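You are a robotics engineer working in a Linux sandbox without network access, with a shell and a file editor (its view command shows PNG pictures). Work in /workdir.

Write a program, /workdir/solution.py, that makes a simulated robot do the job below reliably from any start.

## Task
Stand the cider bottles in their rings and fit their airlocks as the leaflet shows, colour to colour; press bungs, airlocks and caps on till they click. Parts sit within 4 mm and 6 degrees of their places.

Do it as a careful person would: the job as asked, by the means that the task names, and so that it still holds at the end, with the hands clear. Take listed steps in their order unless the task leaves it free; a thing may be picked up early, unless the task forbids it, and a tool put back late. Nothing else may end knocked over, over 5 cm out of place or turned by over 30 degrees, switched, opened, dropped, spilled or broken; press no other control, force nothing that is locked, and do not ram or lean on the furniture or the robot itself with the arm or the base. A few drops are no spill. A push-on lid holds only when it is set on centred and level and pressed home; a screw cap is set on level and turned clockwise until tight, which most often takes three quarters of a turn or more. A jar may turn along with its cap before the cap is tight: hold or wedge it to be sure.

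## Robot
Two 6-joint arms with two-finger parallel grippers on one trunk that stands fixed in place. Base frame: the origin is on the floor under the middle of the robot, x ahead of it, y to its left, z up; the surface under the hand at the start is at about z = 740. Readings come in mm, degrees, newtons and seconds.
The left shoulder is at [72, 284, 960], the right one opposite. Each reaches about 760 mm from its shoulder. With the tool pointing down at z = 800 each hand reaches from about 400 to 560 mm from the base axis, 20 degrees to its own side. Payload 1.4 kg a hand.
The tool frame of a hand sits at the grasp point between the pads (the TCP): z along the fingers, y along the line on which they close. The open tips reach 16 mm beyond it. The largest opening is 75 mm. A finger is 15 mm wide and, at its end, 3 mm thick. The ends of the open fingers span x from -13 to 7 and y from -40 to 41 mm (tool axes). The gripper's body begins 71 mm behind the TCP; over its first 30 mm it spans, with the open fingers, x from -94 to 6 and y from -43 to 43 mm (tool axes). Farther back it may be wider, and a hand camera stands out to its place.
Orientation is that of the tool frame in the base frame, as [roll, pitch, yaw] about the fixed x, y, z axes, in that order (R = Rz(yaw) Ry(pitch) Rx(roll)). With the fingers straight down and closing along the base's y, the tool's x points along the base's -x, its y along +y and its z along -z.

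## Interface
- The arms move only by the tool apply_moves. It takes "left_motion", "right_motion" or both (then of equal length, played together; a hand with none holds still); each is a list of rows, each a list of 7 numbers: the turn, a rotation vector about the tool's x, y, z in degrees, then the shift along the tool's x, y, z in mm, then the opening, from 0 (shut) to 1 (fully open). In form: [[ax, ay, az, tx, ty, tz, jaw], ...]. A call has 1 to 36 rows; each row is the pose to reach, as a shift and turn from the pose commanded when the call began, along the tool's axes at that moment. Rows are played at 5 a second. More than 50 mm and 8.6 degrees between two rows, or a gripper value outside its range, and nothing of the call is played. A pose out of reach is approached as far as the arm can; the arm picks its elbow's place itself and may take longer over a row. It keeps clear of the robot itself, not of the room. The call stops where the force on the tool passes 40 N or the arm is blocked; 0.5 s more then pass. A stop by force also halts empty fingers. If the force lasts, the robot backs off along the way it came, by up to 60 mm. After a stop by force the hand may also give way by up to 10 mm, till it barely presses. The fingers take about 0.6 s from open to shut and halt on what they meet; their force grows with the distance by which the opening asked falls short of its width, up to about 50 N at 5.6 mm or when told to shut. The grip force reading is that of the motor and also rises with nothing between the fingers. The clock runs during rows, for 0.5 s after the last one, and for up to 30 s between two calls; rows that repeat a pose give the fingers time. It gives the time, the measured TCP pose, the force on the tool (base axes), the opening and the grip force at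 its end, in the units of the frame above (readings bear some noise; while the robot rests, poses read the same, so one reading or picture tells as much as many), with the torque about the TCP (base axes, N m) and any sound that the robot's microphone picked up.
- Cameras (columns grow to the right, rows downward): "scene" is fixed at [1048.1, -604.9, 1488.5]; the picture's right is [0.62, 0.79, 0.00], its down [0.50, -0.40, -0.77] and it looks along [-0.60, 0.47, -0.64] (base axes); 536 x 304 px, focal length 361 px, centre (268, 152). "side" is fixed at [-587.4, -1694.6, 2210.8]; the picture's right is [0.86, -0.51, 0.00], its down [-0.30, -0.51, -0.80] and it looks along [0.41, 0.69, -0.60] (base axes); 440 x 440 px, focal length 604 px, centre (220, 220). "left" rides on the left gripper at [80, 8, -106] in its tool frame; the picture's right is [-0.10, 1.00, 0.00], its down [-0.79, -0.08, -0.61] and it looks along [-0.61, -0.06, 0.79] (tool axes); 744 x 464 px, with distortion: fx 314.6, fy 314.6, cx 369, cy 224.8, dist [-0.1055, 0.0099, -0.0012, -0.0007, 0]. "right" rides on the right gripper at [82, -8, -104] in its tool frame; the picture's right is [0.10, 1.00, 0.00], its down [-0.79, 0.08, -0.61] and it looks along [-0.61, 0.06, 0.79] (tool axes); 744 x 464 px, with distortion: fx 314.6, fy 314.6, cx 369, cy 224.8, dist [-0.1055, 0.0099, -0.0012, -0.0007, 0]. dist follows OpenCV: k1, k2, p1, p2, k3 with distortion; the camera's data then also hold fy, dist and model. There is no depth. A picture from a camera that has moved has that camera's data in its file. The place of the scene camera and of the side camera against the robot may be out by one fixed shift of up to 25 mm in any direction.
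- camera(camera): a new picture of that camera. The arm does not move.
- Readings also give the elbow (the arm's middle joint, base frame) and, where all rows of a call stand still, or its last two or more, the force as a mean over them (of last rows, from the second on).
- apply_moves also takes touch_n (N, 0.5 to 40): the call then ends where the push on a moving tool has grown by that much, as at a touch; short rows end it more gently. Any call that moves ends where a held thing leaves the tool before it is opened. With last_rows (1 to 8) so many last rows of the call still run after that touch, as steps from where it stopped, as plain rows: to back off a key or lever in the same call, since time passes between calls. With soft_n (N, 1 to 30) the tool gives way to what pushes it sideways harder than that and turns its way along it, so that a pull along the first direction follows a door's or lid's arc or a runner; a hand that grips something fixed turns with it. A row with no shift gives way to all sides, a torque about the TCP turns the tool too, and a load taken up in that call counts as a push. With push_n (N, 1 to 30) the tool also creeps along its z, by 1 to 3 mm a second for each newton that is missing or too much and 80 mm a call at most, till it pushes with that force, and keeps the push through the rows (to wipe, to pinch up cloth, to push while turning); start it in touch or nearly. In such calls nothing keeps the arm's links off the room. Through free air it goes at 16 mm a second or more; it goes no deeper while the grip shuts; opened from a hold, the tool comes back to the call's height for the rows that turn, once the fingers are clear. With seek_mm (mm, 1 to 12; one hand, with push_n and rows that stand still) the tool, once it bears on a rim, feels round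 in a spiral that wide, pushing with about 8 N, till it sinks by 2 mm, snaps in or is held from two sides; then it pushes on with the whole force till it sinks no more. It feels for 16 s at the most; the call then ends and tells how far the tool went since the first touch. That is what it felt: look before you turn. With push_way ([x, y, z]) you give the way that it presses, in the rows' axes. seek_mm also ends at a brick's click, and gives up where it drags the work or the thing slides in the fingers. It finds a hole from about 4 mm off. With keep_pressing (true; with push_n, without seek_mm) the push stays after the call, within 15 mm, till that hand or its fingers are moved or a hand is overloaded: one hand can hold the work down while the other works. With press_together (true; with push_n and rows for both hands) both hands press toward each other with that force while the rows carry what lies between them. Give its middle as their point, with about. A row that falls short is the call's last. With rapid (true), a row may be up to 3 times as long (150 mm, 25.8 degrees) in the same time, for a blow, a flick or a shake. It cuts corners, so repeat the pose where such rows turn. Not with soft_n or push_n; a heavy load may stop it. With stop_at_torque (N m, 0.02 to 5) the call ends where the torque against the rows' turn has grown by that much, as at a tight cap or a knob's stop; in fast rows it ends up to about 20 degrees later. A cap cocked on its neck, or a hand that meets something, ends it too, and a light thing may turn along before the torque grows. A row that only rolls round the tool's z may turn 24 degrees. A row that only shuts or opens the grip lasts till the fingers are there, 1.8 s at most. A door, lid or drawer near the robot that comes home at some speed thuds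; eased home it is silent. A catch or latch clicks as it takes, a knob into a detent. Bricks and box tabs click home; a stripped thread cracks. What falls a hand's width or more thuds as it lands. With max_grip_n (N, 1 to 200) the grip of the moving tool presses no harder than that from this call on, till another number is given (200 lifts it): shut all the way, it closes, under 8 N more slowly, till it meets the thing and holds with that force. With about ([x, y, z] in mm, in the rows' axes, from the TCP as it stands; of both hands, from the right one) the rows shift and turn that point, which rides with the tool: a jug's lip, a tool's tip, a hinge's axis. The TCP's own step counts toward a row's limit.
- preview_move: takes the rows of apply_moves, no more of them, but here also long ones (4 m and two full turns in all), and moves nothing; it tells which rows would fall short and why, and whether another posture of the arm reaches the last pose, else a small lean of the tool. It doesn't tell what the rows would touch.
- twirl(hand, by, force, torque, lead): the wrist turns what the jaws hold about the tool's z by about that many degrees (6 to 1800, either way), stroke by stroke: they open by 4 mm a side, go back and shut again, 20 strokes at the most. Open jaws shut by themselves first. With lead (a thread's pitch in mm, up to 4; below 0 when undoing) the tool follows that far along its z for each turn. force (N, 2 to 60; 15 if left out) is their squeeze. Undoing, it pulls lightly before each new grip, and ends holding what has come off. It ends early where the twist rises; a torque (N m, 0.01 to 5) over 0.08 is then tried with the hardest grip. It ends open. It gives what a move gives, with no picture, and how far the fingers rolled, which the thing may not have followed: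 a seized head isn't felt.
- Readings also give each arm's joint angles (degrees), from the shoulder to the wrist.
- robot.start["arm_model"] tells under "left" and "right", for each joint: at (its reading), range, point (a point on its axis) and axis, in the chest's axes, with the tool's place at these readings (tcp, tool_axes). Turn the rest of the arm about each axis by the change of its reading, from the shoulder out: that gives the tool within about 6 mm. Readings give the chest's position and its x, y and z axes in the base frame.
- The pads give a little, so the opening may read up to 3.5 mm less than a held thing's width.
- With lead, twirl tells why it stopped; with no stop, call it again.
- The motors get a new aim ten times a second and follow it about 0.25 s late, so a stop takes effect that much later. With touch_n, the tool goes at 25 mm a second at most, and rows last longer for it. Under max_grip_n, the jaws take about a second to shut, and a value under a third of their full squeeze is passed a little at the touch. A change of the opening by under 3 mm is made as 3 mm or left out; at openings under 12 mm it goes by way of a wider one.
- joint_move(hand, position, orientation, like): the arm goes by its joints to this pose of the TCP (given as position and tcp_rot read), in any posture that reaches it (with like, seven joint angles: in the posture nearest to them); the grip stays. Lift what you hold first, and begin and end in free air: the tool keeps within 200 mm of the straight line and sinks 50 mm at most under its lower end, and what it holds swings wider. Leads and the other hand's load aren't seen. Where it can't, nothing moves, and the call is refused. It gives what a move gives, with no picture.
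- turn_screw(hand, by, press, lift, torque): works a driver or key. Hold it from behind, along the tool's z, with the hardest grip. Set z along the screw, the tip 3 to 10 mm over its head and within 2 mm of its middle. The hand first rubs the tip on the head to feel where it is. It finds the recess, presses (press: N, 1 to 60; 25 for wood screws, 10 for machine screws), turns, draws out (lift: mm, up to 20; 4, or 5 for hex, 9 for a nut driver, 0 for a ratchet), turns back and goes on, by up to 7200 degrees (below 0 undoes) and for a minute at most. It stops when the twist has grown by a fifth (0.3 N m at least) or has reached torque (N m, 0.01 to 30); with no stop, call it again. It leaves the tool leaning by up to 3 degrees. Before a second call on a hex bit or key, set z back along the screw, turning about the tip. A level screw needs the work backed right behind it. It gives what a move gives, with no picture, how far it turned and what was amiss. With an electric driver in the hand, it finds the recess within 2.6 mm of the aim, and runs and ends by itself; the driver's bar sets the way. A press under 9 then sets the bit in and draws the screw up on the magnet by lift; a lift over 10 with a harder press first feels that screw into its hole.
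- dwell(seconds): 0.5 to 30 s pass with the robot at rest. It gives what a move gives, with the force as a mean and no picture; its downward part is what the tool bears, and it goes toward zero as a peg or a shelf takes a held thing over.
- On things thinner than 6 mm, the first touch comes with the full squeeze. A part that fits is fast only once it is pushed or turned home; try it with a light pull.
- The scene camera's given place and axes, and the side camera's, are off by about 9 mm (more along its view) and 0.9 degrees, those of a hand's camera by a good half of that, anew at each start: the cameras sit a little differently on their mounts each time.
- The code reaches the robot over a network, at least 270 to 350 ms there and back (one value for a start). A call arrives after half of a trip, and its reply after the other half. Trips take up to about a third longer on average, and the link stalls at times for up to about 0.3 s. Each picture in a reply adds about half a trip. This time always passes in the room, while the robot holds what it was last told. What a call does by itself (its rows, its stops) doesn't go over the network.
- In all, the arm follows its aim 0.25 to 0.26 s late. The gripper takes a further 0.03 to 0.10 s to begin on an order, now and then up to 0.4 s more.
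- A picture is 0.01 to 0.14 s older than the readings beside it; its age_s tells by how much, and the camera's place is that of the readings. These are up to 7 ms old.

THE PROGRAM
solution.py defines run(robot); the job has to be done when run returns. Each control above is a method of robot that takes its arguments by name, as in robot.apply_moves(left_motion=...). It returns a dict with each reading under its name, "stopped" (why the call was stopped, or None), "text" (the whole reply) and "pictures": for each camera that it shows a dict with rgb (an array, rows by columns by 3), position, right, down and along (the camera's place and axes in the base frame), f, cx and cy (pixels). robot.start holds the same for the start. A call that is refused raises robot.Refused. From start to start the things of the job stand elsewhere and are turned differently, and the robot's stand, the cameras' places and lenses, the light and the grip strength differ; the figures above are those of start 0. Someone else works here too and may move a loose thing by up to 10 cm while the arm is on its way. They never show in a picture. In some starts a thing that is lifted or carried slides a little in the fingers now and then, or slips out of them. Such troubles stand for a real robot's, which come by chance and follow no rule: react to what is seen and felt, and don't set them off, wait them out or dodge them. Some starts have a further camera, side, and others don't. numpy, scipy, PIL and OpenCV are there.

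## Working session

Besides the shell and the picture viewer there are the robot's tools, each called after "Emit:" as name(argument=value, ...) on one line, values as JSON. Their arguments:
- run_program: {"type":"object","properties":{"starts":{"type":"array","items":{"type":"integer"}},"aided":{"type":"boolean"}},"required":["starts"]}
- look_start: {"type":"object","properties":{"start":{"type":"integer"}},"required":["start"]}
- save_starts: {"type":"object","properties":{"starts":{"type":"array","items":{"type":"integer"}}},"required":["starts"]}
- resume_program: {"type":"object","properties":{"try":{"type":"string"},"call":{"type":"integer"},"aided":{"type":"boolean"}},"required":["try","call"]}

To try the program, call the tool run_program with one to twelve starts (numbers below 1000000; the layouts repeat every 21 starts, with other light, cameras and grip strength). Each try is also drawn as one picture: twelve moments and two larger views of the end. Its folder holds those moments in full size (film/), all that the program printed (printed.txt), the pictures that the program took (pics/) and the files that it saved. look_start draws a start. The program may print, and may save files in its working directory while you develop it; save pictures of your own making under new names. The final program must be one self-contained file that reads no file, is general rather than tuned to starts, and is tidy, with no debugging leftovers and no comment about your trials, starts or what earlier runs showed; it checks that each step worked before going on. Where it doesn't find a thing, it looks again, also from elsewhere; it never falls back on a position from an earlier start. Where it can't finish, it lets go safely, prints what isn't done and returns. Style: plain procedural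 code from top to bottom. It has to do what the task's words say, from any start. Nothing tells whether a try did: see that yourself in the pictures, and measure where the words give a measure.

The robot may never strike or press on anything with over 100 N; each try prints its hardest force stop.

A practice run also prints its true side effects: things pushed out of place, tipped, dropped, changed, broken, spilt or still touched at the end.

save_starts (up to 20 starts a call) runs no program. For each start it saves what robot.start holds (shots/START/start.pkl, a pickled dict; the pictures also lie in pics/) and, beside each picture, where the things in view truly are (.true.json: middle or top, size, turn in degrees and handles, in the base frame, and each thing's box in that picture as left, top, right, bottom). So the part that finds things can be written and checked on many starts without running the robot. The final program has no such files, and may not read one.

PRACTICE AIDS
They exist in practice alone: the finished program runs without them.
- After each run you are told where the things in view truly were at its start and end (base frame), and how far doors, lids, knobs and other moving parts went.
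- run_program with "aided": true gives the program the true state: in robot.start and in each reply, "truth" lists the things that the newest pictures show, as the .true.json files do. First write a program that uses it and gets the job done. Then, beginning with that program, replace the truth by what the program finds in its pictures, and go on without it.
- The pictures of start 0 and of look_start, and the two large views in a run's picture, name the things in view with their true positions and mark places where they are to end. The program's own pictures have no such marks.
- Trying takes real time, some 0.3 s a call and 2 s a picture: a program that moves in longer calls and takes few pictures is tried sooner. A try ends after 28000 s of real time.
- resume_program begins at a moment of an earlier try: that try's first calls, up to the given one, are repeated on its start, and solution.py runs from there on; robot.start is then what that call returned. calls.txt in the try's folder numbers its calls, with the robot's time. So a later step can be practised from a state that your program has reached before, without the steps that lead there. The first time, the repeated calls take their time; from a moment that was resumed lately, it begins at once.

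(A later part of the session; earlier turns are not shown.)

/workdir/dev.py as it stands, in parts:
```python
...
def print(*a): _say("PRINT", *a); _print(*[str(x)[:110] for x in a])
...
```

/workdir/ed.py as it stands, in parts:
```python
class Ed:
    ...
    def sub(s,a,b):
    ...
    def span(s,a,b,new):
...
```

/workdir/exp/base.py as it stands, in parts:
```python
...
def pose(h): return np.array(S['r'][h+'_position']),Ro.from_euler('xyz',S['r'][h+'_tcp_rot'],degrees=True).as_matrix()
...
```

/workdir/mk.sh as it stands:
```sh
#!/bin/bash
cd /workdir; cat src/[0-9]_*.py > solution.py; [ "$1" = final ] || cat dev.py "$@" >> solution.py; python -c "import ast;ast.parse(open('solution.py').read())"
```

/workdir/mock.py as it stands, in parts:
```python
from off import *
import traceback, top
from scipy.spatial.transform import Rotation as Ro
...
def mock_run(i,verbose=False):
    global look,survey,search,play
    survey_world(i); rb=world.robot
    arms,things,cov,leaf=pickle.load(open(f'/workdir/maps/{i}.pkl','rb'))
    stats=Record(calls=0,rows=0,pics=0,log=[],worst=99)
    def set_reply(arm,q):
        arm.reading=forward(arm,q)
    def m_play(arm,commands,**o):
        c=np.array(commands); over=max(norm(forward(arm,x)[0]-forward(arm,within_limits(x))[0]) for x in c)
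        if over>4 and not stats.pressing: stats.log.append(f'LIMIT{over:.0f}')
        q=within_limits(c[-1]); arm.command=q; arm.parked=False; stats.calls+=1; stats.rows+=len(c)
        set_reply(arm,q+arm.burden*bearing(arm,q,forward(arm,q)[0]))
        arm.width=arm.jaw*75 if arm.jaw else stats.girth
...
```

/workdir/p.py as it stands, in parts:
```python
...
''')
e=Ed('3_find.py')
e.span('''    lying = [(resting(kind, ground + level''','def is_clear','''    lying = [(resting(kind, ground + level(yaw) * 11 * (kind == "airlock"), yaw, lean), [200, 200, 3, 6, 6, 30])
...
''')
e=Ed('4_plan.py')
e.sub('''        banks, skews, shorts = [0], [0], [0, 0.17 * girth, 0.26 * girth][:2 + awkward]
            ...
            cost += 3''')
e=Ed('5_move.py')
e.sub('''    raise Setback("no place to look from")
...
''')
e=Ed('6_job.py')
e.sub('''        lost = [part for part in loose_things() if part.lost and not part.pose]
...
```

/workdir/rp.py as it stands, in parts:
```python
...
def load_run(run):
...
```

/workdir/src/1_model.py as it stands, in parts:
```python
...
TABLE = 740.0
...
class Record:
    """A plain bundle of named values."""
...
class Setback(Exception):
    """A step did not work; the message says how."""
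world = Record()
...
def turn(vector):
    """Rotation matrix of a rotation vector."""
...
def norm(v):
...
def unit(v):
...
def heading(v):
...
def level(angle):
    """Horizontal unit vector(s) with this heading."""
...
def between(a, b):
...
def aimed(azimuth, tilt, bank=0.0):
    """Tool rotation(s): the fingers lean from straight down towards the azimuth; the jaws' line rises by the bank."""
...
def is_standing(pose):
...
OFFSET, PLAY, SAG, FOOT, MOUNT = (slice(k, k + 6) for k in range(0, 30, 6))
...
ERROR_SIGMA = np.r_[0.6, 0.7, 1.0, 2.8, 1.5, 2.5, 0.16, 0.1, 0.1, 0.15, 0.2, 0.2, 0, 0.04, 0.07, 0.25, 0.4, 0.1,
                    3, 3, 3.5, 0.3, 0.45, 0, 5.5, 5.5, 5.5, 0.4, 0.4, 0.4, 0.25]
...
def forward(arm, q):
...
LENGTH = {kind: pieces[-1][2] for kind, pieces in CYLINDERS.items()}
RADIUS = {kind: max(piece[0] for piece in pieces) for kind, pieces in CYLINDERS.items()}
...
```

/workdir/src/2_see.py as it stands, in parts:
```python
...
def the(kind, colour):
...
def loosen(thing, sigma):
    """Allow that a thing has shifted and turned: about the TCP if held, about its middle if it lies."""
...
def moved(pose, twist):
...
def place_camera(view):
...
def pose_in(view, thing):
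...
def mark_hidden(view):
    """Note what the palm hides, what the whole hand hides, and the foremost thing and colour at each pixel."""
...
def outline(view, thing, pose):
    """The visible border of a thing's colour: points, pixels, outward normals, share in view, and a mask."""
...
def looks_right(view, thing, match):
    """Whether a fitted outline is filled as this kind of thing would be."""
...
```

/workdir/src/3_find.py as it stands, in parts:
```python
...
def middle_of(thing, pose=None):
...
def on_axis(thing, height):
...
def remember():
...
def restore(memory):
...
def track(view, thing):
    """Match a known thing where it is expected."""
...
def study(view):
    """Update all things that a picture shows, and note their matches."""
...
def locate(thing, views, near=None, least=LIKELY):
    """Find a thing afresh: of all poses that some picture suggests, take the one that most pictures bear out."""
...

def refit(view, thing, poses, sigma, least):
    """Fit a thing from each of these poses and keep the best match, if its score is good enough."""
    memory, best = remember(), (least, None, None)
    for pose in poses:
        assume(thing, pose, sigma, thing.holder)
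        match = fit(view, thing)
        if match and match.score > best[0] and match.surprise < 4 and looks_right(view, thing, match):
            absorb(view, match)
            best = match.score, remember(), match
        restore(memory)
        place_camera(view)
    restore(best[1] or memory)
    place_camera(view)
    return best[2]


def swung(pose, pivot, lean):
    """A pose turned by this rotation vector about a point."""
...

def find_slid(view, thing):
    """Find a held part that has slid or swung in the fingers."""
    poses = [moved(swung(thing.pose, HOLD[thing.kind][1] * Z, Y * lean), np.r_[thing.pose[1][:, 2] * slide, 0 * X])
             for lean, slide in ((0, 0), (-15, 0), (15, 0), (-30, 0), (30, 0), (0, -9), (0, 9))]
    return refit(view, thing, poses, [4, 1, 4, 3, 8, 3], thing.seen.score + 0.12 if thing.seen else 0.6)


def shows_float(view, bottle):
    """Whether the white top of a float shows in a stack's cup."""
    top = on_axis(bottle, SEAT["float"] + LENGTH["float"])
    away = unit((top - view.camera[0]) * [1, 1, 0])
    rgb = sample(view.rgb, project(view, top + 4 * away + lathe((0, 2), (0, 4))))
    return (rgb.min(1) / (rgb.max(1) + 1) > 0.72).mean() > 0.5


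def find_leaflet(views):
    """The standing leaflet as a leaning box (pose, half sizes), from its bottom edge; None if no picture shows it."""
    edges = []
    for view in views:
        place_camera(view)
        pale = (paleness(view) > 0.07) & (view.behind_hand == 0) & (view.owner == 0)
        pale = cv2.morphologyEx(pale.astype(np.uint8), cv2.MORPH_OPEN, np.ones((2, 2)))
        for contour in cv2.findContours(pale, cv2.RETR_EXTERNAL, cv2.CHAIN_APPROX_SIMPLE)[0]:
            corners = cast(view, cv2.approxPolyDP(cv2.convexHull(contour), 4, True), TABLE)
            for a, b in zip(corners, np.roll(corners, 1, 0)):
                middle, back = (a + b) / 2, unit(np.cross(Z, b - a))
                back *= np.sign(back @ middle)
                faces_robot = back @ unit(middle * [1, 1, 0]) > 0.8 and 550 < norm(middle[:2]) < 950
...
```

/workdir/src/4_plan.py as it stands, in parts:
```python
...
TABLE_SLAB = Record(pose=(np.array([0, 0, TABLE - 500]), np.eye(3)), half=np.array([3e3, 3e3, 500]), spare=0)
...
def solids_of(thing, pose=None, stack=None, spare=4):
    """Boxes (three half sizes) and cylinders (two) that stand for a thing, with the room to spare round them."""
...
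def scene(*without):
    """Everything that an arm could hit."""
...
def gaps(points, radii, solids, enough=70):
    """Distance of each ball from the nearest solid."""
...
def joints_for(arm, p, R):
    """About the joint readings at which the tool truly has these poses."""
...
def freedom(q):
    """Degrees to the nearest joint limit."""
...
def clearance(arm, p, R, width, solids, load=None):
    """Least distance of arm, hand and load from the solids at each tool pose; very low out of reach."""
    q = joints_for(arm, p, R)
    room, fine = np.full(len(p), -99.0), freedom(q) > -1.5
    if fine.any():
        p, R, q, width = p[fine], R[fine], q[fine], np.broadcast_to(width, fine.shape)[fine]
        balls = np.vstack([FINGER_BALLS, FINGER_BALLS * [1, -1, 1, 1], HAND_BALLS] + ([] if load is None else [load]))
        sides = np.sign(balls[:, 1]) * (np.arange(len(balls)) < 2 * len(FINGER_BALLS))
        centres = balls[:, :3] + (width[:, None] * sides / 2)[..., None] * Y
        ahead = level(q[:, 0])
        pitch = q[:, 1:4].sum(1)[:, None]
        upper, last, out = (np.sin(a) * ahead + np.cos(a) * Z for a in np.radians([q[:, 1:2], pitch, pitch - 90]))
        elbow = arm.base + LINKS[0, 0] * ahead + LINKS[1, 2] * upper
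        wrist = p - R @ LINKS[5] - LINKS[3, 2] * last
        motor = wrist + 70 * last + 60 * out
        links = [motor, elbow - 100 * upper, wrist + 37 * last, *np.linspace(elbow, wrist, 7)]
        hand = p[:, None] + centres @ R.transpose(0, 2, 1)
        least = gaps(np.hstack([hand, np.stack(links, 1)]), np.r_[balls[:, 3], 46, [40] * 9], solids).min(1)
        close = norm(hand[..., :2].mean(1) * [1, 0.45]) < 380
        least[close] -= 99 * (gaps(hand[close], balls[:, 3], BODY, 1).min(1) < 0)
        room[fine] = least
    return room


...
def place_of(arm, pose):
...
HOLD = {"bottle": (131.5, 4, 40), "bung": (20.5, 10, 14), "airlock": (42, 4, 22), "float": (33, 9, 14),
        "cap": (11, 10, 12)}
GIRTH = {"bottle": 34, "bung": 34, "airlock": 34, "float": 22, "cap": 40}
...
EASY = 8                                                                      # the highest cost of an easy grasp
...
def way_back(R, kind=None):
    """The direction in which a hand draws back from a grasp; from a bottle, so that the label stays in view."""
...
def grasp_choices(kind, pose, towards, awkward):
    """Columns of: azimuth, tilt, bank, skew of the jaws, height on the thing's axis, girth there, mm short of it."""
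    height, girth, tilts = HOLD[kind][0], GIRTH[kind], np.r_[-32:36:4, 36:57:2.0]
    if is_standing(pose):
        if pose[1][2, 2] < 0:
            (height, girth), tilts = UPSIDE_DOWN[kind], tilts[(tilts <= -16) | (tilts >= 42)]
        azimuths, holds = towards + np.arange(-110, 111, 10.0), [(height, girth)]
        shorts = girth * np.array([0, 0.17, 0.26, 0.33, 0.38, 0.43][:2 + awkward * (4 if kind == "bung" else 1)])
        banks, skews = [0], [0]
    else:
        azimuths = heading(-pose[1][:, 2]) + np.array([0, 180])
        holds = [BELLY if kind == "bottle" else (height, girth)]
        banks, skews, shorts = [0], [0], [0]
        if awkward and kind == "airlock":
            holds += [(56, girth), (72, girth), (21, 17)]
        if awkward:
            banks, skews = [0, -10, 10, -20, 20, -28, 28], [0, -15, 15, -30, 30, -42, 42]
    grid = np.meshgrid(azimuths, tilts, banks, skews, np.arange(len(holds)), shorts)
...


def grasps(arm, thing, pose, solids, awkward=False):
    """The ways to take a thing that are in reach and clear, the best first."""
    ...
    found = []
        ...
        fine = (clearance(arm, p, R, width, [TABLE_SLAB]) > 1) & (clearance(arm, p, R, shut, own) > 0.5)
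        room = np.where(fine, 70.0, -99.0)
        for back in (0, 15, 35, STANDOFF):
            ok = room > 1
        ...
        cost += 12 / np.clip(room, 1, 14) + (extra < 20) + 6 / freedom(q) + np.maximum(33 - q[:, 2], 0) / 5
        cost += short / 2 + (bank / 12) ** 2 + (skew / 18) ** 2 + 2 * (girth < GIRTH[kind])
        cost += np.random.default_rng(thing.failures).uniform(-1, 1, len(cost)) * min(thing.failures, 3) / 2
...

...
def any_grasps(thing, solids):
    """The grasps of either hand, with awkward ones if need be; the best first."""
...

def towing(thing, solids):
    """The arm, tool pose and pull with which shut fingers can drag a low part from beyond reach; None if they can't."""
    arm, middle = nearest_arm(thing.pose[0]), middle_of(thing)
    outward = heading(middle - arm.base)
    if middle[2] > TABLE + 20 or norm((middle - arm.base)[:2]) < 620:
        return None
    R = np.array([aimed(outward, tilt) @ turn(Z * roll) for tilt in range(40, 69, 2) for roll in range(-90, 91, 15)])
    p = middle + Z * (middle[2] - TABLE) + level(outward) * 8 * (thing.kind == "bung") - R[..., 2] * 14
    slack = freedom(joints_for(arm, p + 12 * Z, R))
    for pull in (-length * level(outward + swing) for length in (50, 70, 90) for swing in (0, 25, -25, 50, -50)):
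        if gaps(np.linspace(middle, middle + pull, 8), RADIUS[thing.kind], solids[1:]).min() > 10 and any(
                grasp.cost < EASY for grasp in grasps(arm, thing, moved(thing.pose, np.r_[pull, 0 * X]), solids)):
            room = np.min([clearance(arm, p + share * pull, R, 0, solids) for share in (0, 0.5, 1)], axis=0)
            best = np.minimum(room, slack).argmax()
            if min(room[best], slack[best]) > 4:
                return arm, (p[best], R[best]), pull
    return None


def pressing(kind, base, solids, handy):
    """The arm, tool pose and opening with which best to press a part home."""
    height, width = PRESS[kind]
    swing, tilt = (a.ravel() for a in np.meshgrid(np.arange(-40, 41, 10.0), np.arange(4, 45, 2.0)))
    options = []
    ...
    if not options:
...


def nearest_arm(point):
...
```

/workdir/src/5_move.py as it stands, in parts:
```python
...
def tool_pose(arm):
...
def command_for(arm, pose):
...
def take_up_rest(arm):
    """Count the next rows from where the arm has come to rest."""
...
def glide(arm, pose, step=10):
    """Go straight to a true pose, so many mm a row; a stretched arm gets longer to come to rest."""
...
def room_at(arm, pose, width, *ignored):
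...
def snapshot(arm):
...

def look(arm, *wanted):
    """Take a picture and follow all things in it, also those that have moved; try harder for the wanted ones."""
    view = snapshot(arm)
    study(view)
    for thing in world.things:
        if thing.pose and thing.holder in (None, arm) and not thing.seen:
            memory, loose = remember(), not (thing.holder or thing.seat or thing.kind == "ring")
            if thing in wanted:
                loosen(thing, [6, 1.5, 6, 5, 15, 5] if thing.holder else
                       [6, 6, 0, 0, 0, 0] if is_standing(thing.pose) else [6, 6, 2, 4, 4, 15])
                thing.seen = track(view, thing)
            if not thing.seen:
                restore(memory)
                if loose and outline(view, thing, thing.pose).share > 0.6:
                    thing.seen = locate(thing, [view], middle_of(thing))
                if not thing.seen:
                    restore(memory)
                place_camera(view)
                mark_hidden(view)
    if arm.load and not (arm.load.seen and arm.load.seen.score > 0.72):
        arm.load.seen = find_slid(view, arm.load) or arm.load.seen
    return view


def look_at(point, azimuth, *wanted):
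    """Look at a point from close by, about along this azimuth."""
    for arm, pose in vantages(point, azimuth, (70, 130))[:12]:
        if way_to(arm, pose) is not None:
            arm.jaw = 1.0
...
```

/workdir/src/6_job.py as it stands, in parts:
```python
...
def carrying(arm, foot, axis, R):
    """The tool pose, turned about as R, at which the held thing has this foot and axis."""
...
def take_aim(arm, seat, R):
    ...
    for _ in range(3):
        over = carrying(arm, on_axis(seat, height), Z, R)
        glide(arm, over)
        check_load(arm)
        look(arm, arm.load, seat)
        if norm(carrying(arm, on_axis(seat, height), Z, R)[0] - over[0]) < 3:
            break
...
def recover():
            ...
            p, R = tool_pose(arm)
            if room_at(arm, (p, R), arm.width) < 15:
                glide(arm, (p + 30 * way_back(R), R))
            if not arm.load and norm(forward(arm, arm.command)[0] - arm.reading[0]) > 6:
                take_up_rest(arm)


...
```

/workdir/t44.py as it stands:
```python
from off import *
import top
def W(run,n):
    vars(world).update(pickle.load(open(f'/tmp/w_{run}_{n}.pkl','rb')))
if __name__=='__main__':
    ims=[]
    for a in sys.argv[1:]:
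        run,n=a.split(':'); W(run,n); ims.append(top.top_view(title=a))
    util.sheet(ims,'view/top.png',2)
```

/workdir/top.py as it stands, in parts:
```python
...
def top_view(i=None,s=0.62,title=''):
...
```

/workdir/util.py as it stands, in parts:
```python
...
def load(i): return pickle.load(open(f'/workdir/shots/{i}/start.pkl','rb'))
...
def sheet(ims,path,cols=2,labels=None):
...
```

View /workdir/view/a.png

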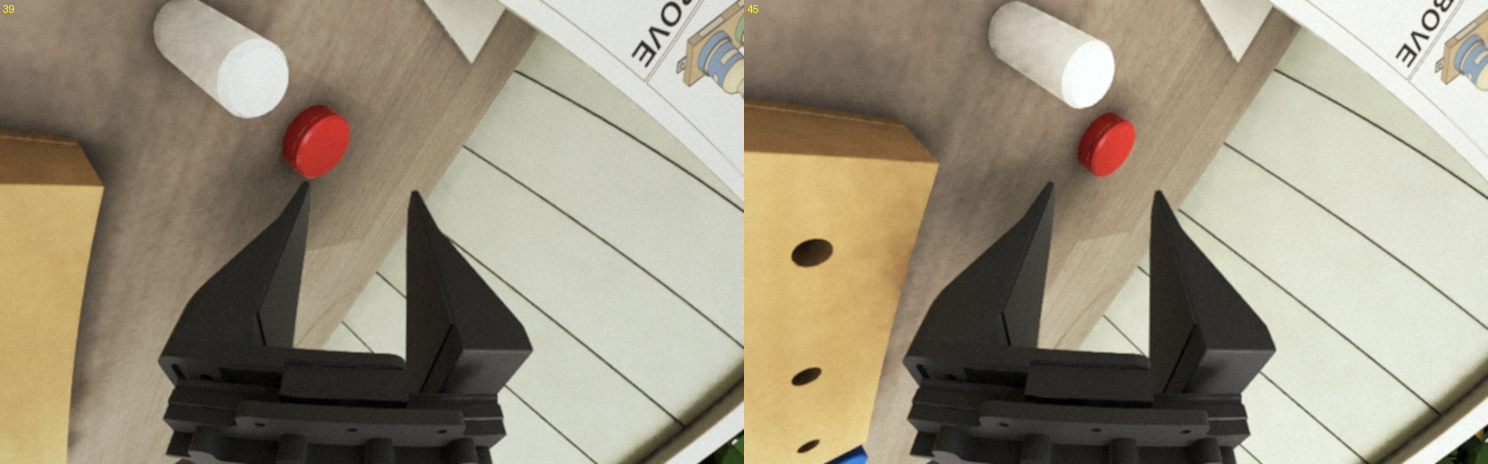

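```bash
cd /workdir && cat > t47.py <<'EOF'
from rp import *
import re
for f in sorted(glob.glob('runs/02[6-9]*/trace.txt')+glob.glob('runs/03*/trace.txt')):
    tows=[(int(l.split()[0]),l.split()[3],l.split()[4]) for l in open(f) if ' tow ' in l]
    if not tows: continue
    start,LOG=load_run(f.split('/')[1])
    for n,nm,h in tows:
        for m in range(n,min(n+12,len(LOG))):
            k,r=LOG[m]
            if len(k.get(h+'_motion',[]))==20 and k[h+'_motion'][0][6]==0:
                r0=LOG[m-1][1]; a,b,c=r0[h+'_tcp_rot']; R=turn(Z*c)@turn(Y*b)@turn(X*a)
                def tr(ms):
                    for j in ms:
                        T=[t for t in LOG[j][1].get('truth') or [] if t['name'].startswith({'r':'red','g':'green','b':'blue'}[nm[-1]]) and t['name'].split()[-1].startswith(nm[:3])]
                        if T and 'camera' in LOG[j][0]: return np.array(T[0]['centre'])
                c0,c1=tr(range(m,0,-1)),tr(range(m,len(LOG)))
                tilt=between(R[:,2],-Z); rise=np.degrees(np.arcsin(R[2,1]))
                tip=np.array(r0[h+'_position'])+14*R[:,2]
                print(f[5:17],n,nm,'tilt%.0f jawrise%.0f'%(tilt,rise),'tip-c',(tip-c0).round(),'dTCP',(np.array(r[h+'_position'])-r0[h+'_position']).round(),'moved',c1-c0,np.round(r0[h+'_joint angles'])[[3,5]]); break
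EOF
python t47.py
```

```text
027_start22/ 38 bun-g tilt45 jawrise45 tip-c [16. -1. 15.] dTCP [-58. -14. -29.] moved [-13. -10.   1.] [34. 86.]
027_start39/ 37 cap-r tilt51 jawrise49 tip-c [-0. -0. 27.] dTCP [-46. -13. -12.] moved [-42.  -8.   0.] [32. 86.]
027_start43/ 37 bun-g tilt44 jawrise44 tip-c [14. -1. 12.] dTCP [-56. -13. -26.] moved [-17.   0.   1.] [35. 86.]
027_start60/ 37 cap-r tilt51 jawrise51 tip-c [ 1.  0. 24.] dTCP [-43. -34. -21.] moved [-11.  -9.   0.] [37. 86.]
027_start60/ 47 cap-r tilt45 jawrise45 tip-c [-0.  3. 26.] dTCP [-46. -15. -13.] moved [-41. -10.   0.] [34. 86.]
028_start211 134 bun-g tilt51 jawrise49 tip-c [16.  3. 12.] dTCP [-57. -13. -25.] moved [-16.  -3.   1.] [36. 86.]
028_start211 276 bun-g tilt46 jawrise45 tip-c [16. -1.  8.] dTCP [-42. -63. -25.] moved [-14. -21.   2.] [40. 85.]
030_start228 37 cap-r tilt51 jawrise49 tip-c [ 1. -1. 26.] dTCP [-53. -16. -24.] moved [ 8. -6.  0.] [30. 86.]
030_start228 45 cap-r tilt54 jawrise52 tip-c [ 1. -2. 29.] dTCP [-52. -14. -25.] moved [0. 1. 0.] [32. 86.]
030_start228 52 cap-r tilt51 jawrise51 tip-c [ 1. -1. 26.] dTCP [-39. -31. -25.] moved [1. 0. 0.] [31. 86.]
030_start228 61 cap-r tilt52 jawrise52 tip-c [ 0.  0. 26.] dTCP [-43. -34. -25.] moved [-1.  0.  0.] [32. 86.]
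030_start228 670 cap-r tilt57 jawrise48 tip-c [ 3. -3. 25.] dTCP [-44. -13. -10.] moved [-31.  -7.   0.] [34. 86.]
```

```bash
cd /workdir && python replay.py 030_start228 38 && cat > t48.py <<'EOF'
from t44 import *
W('030_start228',38); thing=the('cap','red'); arm=nearest_arm(thing.pose[0]); middle=middle_of(thing); outward=heading(middle-arm.base)
print(norm((middle-arm.base)[:2]))
fl=min((t for t in world.things if t.kind=='float'),key=lambda t:norm(t.pose[0]-middle))
for name,solids in (('all',scene(thing)),('nofloat',scene(thing,fl))):
  for d in (30,26,22,0):
    opts=[(tilt,roll,sw) for tilt in range(40,75,2) for roll in range(-90,91,15) for sw in (-10,0,10)]
    R=np.array([aimed(outward+sw,tilt)@turn(Z*roll) for tilt,roll,sw in opts])
    p=middle+Z*(middle[2]-TABLE)+level(outward)*d-R[...,2]*14
    slack=freedom(joints_for(arm,p+8*Z,R)); pull=-50*level(outward)
    room=np.min([clearance(arm,p+s*pull,R,0,solids) for s in (0,.5,1)],axis=0)
    b=np.argsort(-np.minimum(room,slack))[:3]; print(name,d,[(opts[k],room[k].round(),slack[k].round()) for k in b])
util.sheet([top.top_view()],'view/top.png',1)
EOF
python t48.py | sed 's/np.float64//g'
```

```text
718.3131101882705
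all 30 [((56, 90, -10), (-0.0), (10.0)), ((58, 75, -10), (-1.0), (8.0)), ((58, 90, 0), (-3.0), (5.0))]
all 26 [((56, 75, -10), (3.0), (7.0)), ((54, 90, -10), (2.0), (10.0)), ((56, 90, 0), (0.0), (5.0))]
all 22 [((54, 75, -10), (6.0), (6.0)), ((54, 90, 0), (3.0), (4.0)), ((56, 60, -10), (4.0), (3.0))]
all 0 [((48, 75, -10), (10.0), (14.0)), ((50, 75, 0), (10.0), (13.0)), ((50, 75, -10), (10.0), (21.0))]
nofloat 30 [((60, 60, -10), (0.0), (7.0)), ((62, 45, -10), (0.0), (6.0)), ((56, -90, 10), (0.0), (11.0))]
nofloat 26 [((60, 45, -10), (5.0), (5.0)), ((58, 60, -10), (4.0), (5.0)), ((54, -90, 10), (4.0), (10.0))]
nofloat 22 [((52, -90, 10), (7.0), (9.0)), ((54, -75, 10), (6.0), (6.0)), ((54, 75, -10), (6.0), (6.0))]
nofloat 0 [((46, -90, 10), (10.0), (16.0)), ((48, -75, 10), (10.0), (14.0)), ((48, 75, -10), (10.0), (14.0))]
```

View /workdir/view/top.png

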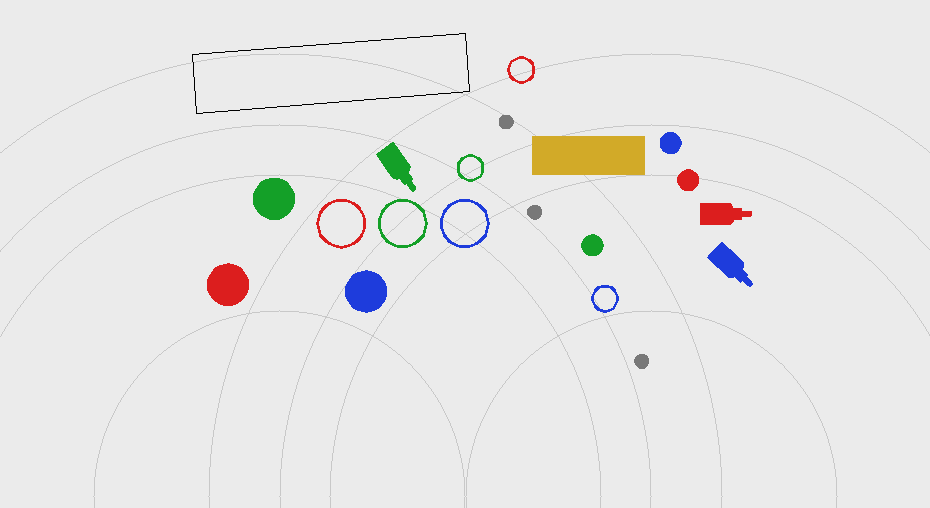

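```bash
cd /workdir && python - <<'EOF'
from ed import Ed
e=Ed('4_plan.py')
e.sub("holds += [(56, girth), (72, girth), (21, 17)]","holds += [(56, girth), (72, girth), (21, 17), (15, 17)]")
e.span("    q = joints_for(arm, p, R)\n    keep = (freedom(q) > 2 - awkward)","        room = np.where(fine, 70.0, -99.0)\n",'''    q = joints_for(arm, p, R)
    keep = (freedom(q) > 2 - awkward) & ((short == 0) | (norm((p - arm.base)[:, :2]) > 560))
    own, above = solids_of(thing, pose, spare=0), [solid for solid in solids if solid is not TABLE_SLAB]
    if skew.any():
        axis = level(heading(pose[1][:, 2]) + skew)
        swung_end = gaps(point + axis * (LENGTH[kind] - RADIUS[kind] - height)[:, None], RADIUS[kind], above)
        keep &= (np.abs(skew) <= 15) | (height == 56) | (girth < GIRTH[kind])
        keep &= (skew == 0) | (swung_end > gaps(on_axis(thing, LENGTH[kind] - RADIUS[kind]), RADIUS[kind], above, 0) - 5)
    p, R, point, q = p[keep], R[keep], point[keep], q[keep]
    azimuth, tilt, bank, skew, height, girth, short = choices[:, keep]
    found, low = [], p
    for extra in (20, 9):
        width = np.minimum(girth / np.cos(np.radians(skew)) + 15 * np.abs(np.tan(np.radians(skew))) + extra, 75)
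        shut = np.where(skew == 0, girth + 8, width)
        over_table = clearance(arm, low, R, width, [TABLE_SLAB])
        lift = np.clip(1.5 - over_table, 0, 3.5 * (awkward and not is_standing(pose)))
        p = low + Z * lift[:, None]
        fine = (over_table + lift > 1) & (clearance(arm, p, R, shut, own) > 0.5)
        if awkward and kind == "airlock":
            fine &= (girth == GIRTH[kind]) | (clearance(arm, p, R, girth, own[-1:]) > 0)
''')
e.sub("cost += short / 2 + (bank / 12) ** 2 + (skew / 18) ** 2 + 2 * (girth < GIRTH[kind])","cost += short / 2 + lift + (bank / 12) ** 2 + (skew / 18) ** 2 + 2 * (girth < GIRTH[kind]) + (height == 15)")
e.span("def towing(thing, solids):","def pressing(",'''def towing(thing, solids):
    """The arm, tool pose and pull with which shut fingers can drag a low part from beyond reach; None if they can't."""
    arm, middle, radius = nearest_arm(thing.pose[0]), middle_of(thing), RADIUS[thing.kind]
    outward = heading(middle - arm.base)
    if middle[2] > TABLE + 20 or norm((middle - arm.base)[:2]) < 620:
        return None
    R = np.array([aimed(outward + swing, tilt) @ turn(Z * roll)
                  for swing in (0, -10, 10) for tilt in range(40, 69, 2) for roll in range(-90, 91, 15)])
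    pulls = [-length * level(outward + swing) for length in (50, 70, 90) for swing in (0, 25, -25, 50, -50)]
    pulls = [pull for pull in pulls if gaps(np.linspace(middle, middle + pull, 8), radius, solids[1:]).min() > 10 and any(
        grasp.cost < EASY for grasp in grasps(arm, thing, moved(thing.pose, np.r_[pull, 0 * X]), solids))]
    for beyond in (radius + 6, radius + 3, 8):
        for pull in pulls:
            p = middle + Z * (middle[2] - TABLE) - unit(pull) * beyond - R[..., 2] * 14
            slack = freedom(joints_for(arm, p + 10 * Z, R))
            room = np.min([clearance(arm, p + share * pull, R, 0, solids) for share in (0, 0.5, 1)], axis=0)
            best = np.minimum(room, slack).argmax()
            if min(room[best], slack[best]) > 2.5:
                return arm, (p[best], R[best]), pull
    return None


''')
e=Ed('3_find.py')
e.sub('''def refit(view, thing, poses, sigma, least):
    """Fit a thing from each of these poses and keep the best match, if its score is good enough."""''','''def refit(view, thing, poses, sigma, least, allowed=lambda pose: True):
    """Fit a thing from each of these poses and keep the best match, if its score is good enough."""''')
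e.sub("        if match and match.score > best[0] and match.surprise < 4 and looks_right(view, thing, match):","        if (match and match.score > best[0] and match.surprise < 4 and allowed(match.pose)\n                and looks_right(view, thing, match)):")
e.span("def find_slid(view, thing):","def shows_float(",'''def find_slid(view, thing):
    """Find a held part that has slid or swung in the fingers."""
    def facing(pose):
        return np.sign(pose[1][:, 2] @ (view.camera[0] - middle_of(thing, pose)))

    # A squat part has the same outline from above and from below: take it that the same end faces the camera.
    end, squat = facing(pose_in(view, thing)), thing.kind in ("bung", "cap")
    poses = [moved(swung(thing.pose, HOLD[thing.kind][1] * Z, Y * lean), np.r_[thing.pose[1][:, 2] * slide, 0 * X])
             for lean, slide in ((0, 0), (-15, 0), (15, 0), (-30, 0), (30, 0), (0, -9), (0, 9))]
    return refit(view, thing, poses, [4, 1, 4, 3, 8, 3], thing.seen.score + 0.12 if thing.seen else 0.6,
                 lambda pose: not squat or facing(pose) == end)


def find_better(view, thing):
    """Find a pose of a loose part that suits the picture clearly better than its present match."""
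    memory, ends_known = remember(), thing.ends_known
    match = locate(thing, [view], middle_of(thing))
    if match and match.score > thing.seen.score + 0.12:
        return match
    restore(memory)
    thing.ends_known = ends_known
    place_camera(view)
    mark_hidden(view)
    return None


''')
e=Ed('5_move.py')
e.sub('''    if arm.load and not (arm.load.seen and arm.load.seen.score > 0.72):
''','''            elif loose and thing in wanted and thing.seen.score < 0.75:
                thing.seen = find_better(view, thing) or thing.seen
    if arm.load and not (arm.load.seen and arm.load.seen.score > 0.72):
''') if False else None
e.span("def look(arm, *wanted):","def look_at(",'''def look(arm, *wanted):
    """Take a picture and follow all things in it, also those that have moved; try harder for the wanted ones."""
    view = snapshot(arm)
    study(view)
    for thing in world.things:
        loose = not (thing.holder or thing.seat or thing.kind == "ring")
        if thing.pose and thing.holder in (None, arm) and not thing.seen:
            memory = remember()
            if thing in wanted:
                loosen(thing, [6, 1.5, 6, 5, 15, 5] if thing.holder else
                       [6, 6, 0, 0, 0, 0] if is_standing(thing.pose) else [6, 6, 2, 4, 4, 15])
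                thing.seen = track(view, thing)
            if not thing.seen:
                restore(memory)
                if loose and outline(view, thing, thing.pose).share > 0.6:
                    thing.seen = locate(thing, [view], middle_of(thing))
                if not thing.seen:
                    restore(memory)
                place_camera(view)
                mark_hidden(view)
        if loose and thing in wanted and thing.seen and thing.seen.score < 0.75:
            thing.seen = find_better(view, thing) or thing.seen
    if arm.load and not (arm.load.seen and arm.load.seen.score > 0.72):
        arm.load.seen = find_slid(view, arm.load) or arm.load.seen
    return view


''')
e=Ed('6_job.py')
e.sub('''        over = carrying(arm, on_axis(seat, height), Z, R)
        glide(arm, over)
''','''        over = carrying(arm, on_axis(seat, height), Z, R)
        if room_at(arm, over, arm.width) < 0:
            raise Setback("it lies badly in the fingers")
        glide(arm, over)
''')
e.sub('''            if room_at(arm, (p, R), arm.width) < 15:
                glide(arm, (p + 30 * way_back(R), R))
            if not arm.load and norm(forward(arm, arm.command)[0] - arm.reading[0]) > 6:
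                take_up_rest(arm)
''','''            if arm.load or room_at(arm, (p, R), arm.width) < 15:
                glide(arm, (p + 30 * way_back(R), R))
            arm.trim = np.zeros(6)
            if norm(forward(arm, arm.command)[0] - forward(arm, command_for(arm, tool_pose(arm)))[0]) > 6:
                take_up_rest(arm)
''')
EOF
cat > t49.py <<'EOF'
from t44 import *
for a in sys.argv[1:]:
    run,n,kind,col=a.split(':'); W(run,n); t=the(kind,col); t0=time.time()
    G=any_grasps(t,scene(t)); print(a,len(G),'%.1fs'%(time.time()-t0))
    for g in G[:4]: print('  ',g.arm.name,g.info.round(),'%.1f w%.0f'%(g.cost,g.width))
    t0=time.time(); w=towing(t,scene(t)); print('  tow',w and (place_of(w[0],w[1]).round(),(w[1][0]+14*w[1][1][:,2]-middle_of(t)).round(),w[2].round()),'%.1fs'%(time.time()-t0))
EOF
python t49.py 030_start250:400:airlock:green 030_start222:337:airlock:red 030_start228:38:cap:red
```

```text
030_start250:400:airlock:green 16 0.2s
   right [366.  52.  20.  15.  42.  34.   0.] 10.0 w48
   right [366.  52.  20.  15.  42.  34.   0.] 10.8 w59
   right [366.  54.  10.  15.  42.  34.   0.] 13.4 w59
   right [366.  50.  20.  15.  42.  34.   0.] 13.9 w48
  tow None 0.0s
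030_start222:337:airlock:red 81 0.7s
   right [  7.  24. -10.   0.  15.  17.   0.] 9.8 w26
   right [  7.  20. -10.   0.  15.  17.   0.] 10.0 w26
   right [  7.  44. -10.   0.  15.  17.   0.] 10.1 w26
   right [  7.  46. -10.   0.  15.  17.   0.] 10.2 w26
  tow None 0.0s
030_start228:38:cap:red 0 0.0s
  tow (array([ 17., 733., 762., -75.,  21.,  53.]), array([25.,  8.,  7.]), array([-48., -15.,  -0.])) 0.6s
```

```bash
cd /workdir && python - <<'EOF'
from ed import Ed
e=Ed('4_plan.py')
e.span("    if skew.any():","    p, R, point, q = p[keep]",'''    if skew.any():
        radius, head = RADIUS[kind], LENGTH[kind] - RADIUS[kind]
        squared = point + level(heading(pose[1][:, 2]) + skew) * (head - height)[:, None]
        keep &= gaps(squared, radius, above) > gaps(pose[0] + pose[1][:, 2] * head, radius, above, 0) - 5
        keep &= (np.abs(skew) <= 15) | (height == 56) | (girth < GIRTH[kind])
''')
s=open('mock.py').read()
s=s.replace("    stats=Record(","""    seed=int(os.environ.get('PERT',0))
    if seed:
        rng=np.random.default_rng([seed,i]); arms=pickle.load(open(f'/workdir/maps/{rng.integers(21)}.pkl','rb'))[0]
        for a in arms: a.errors[OFFSET]+=rng.normal(0,.5,6)*ERROR_SIGMA[OFFSET]*[0,0,0,1,1,1]
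        for t in things:
            if t.pose: t.pose=(t.pose[0]+rng.normal(0,1,3)*[1.2,1.2,.3],turn(Z*rng.normal(0,1))@t.pose[1])
    stats=Record(""").replace("import traceback, top","import traceback, top, os")
open('mock.py','w').write(s)
EOF
bash mk.sh; cp -r src src_031; (export OMP_NUM_THREADS=1 OPENBLAS_NUM_THREADS=1; for p in 1 2; do PERT=$p nice python mock.py $(seq 0 20); done > mock.out 2>&1 &)
```

```text
(no output)
```

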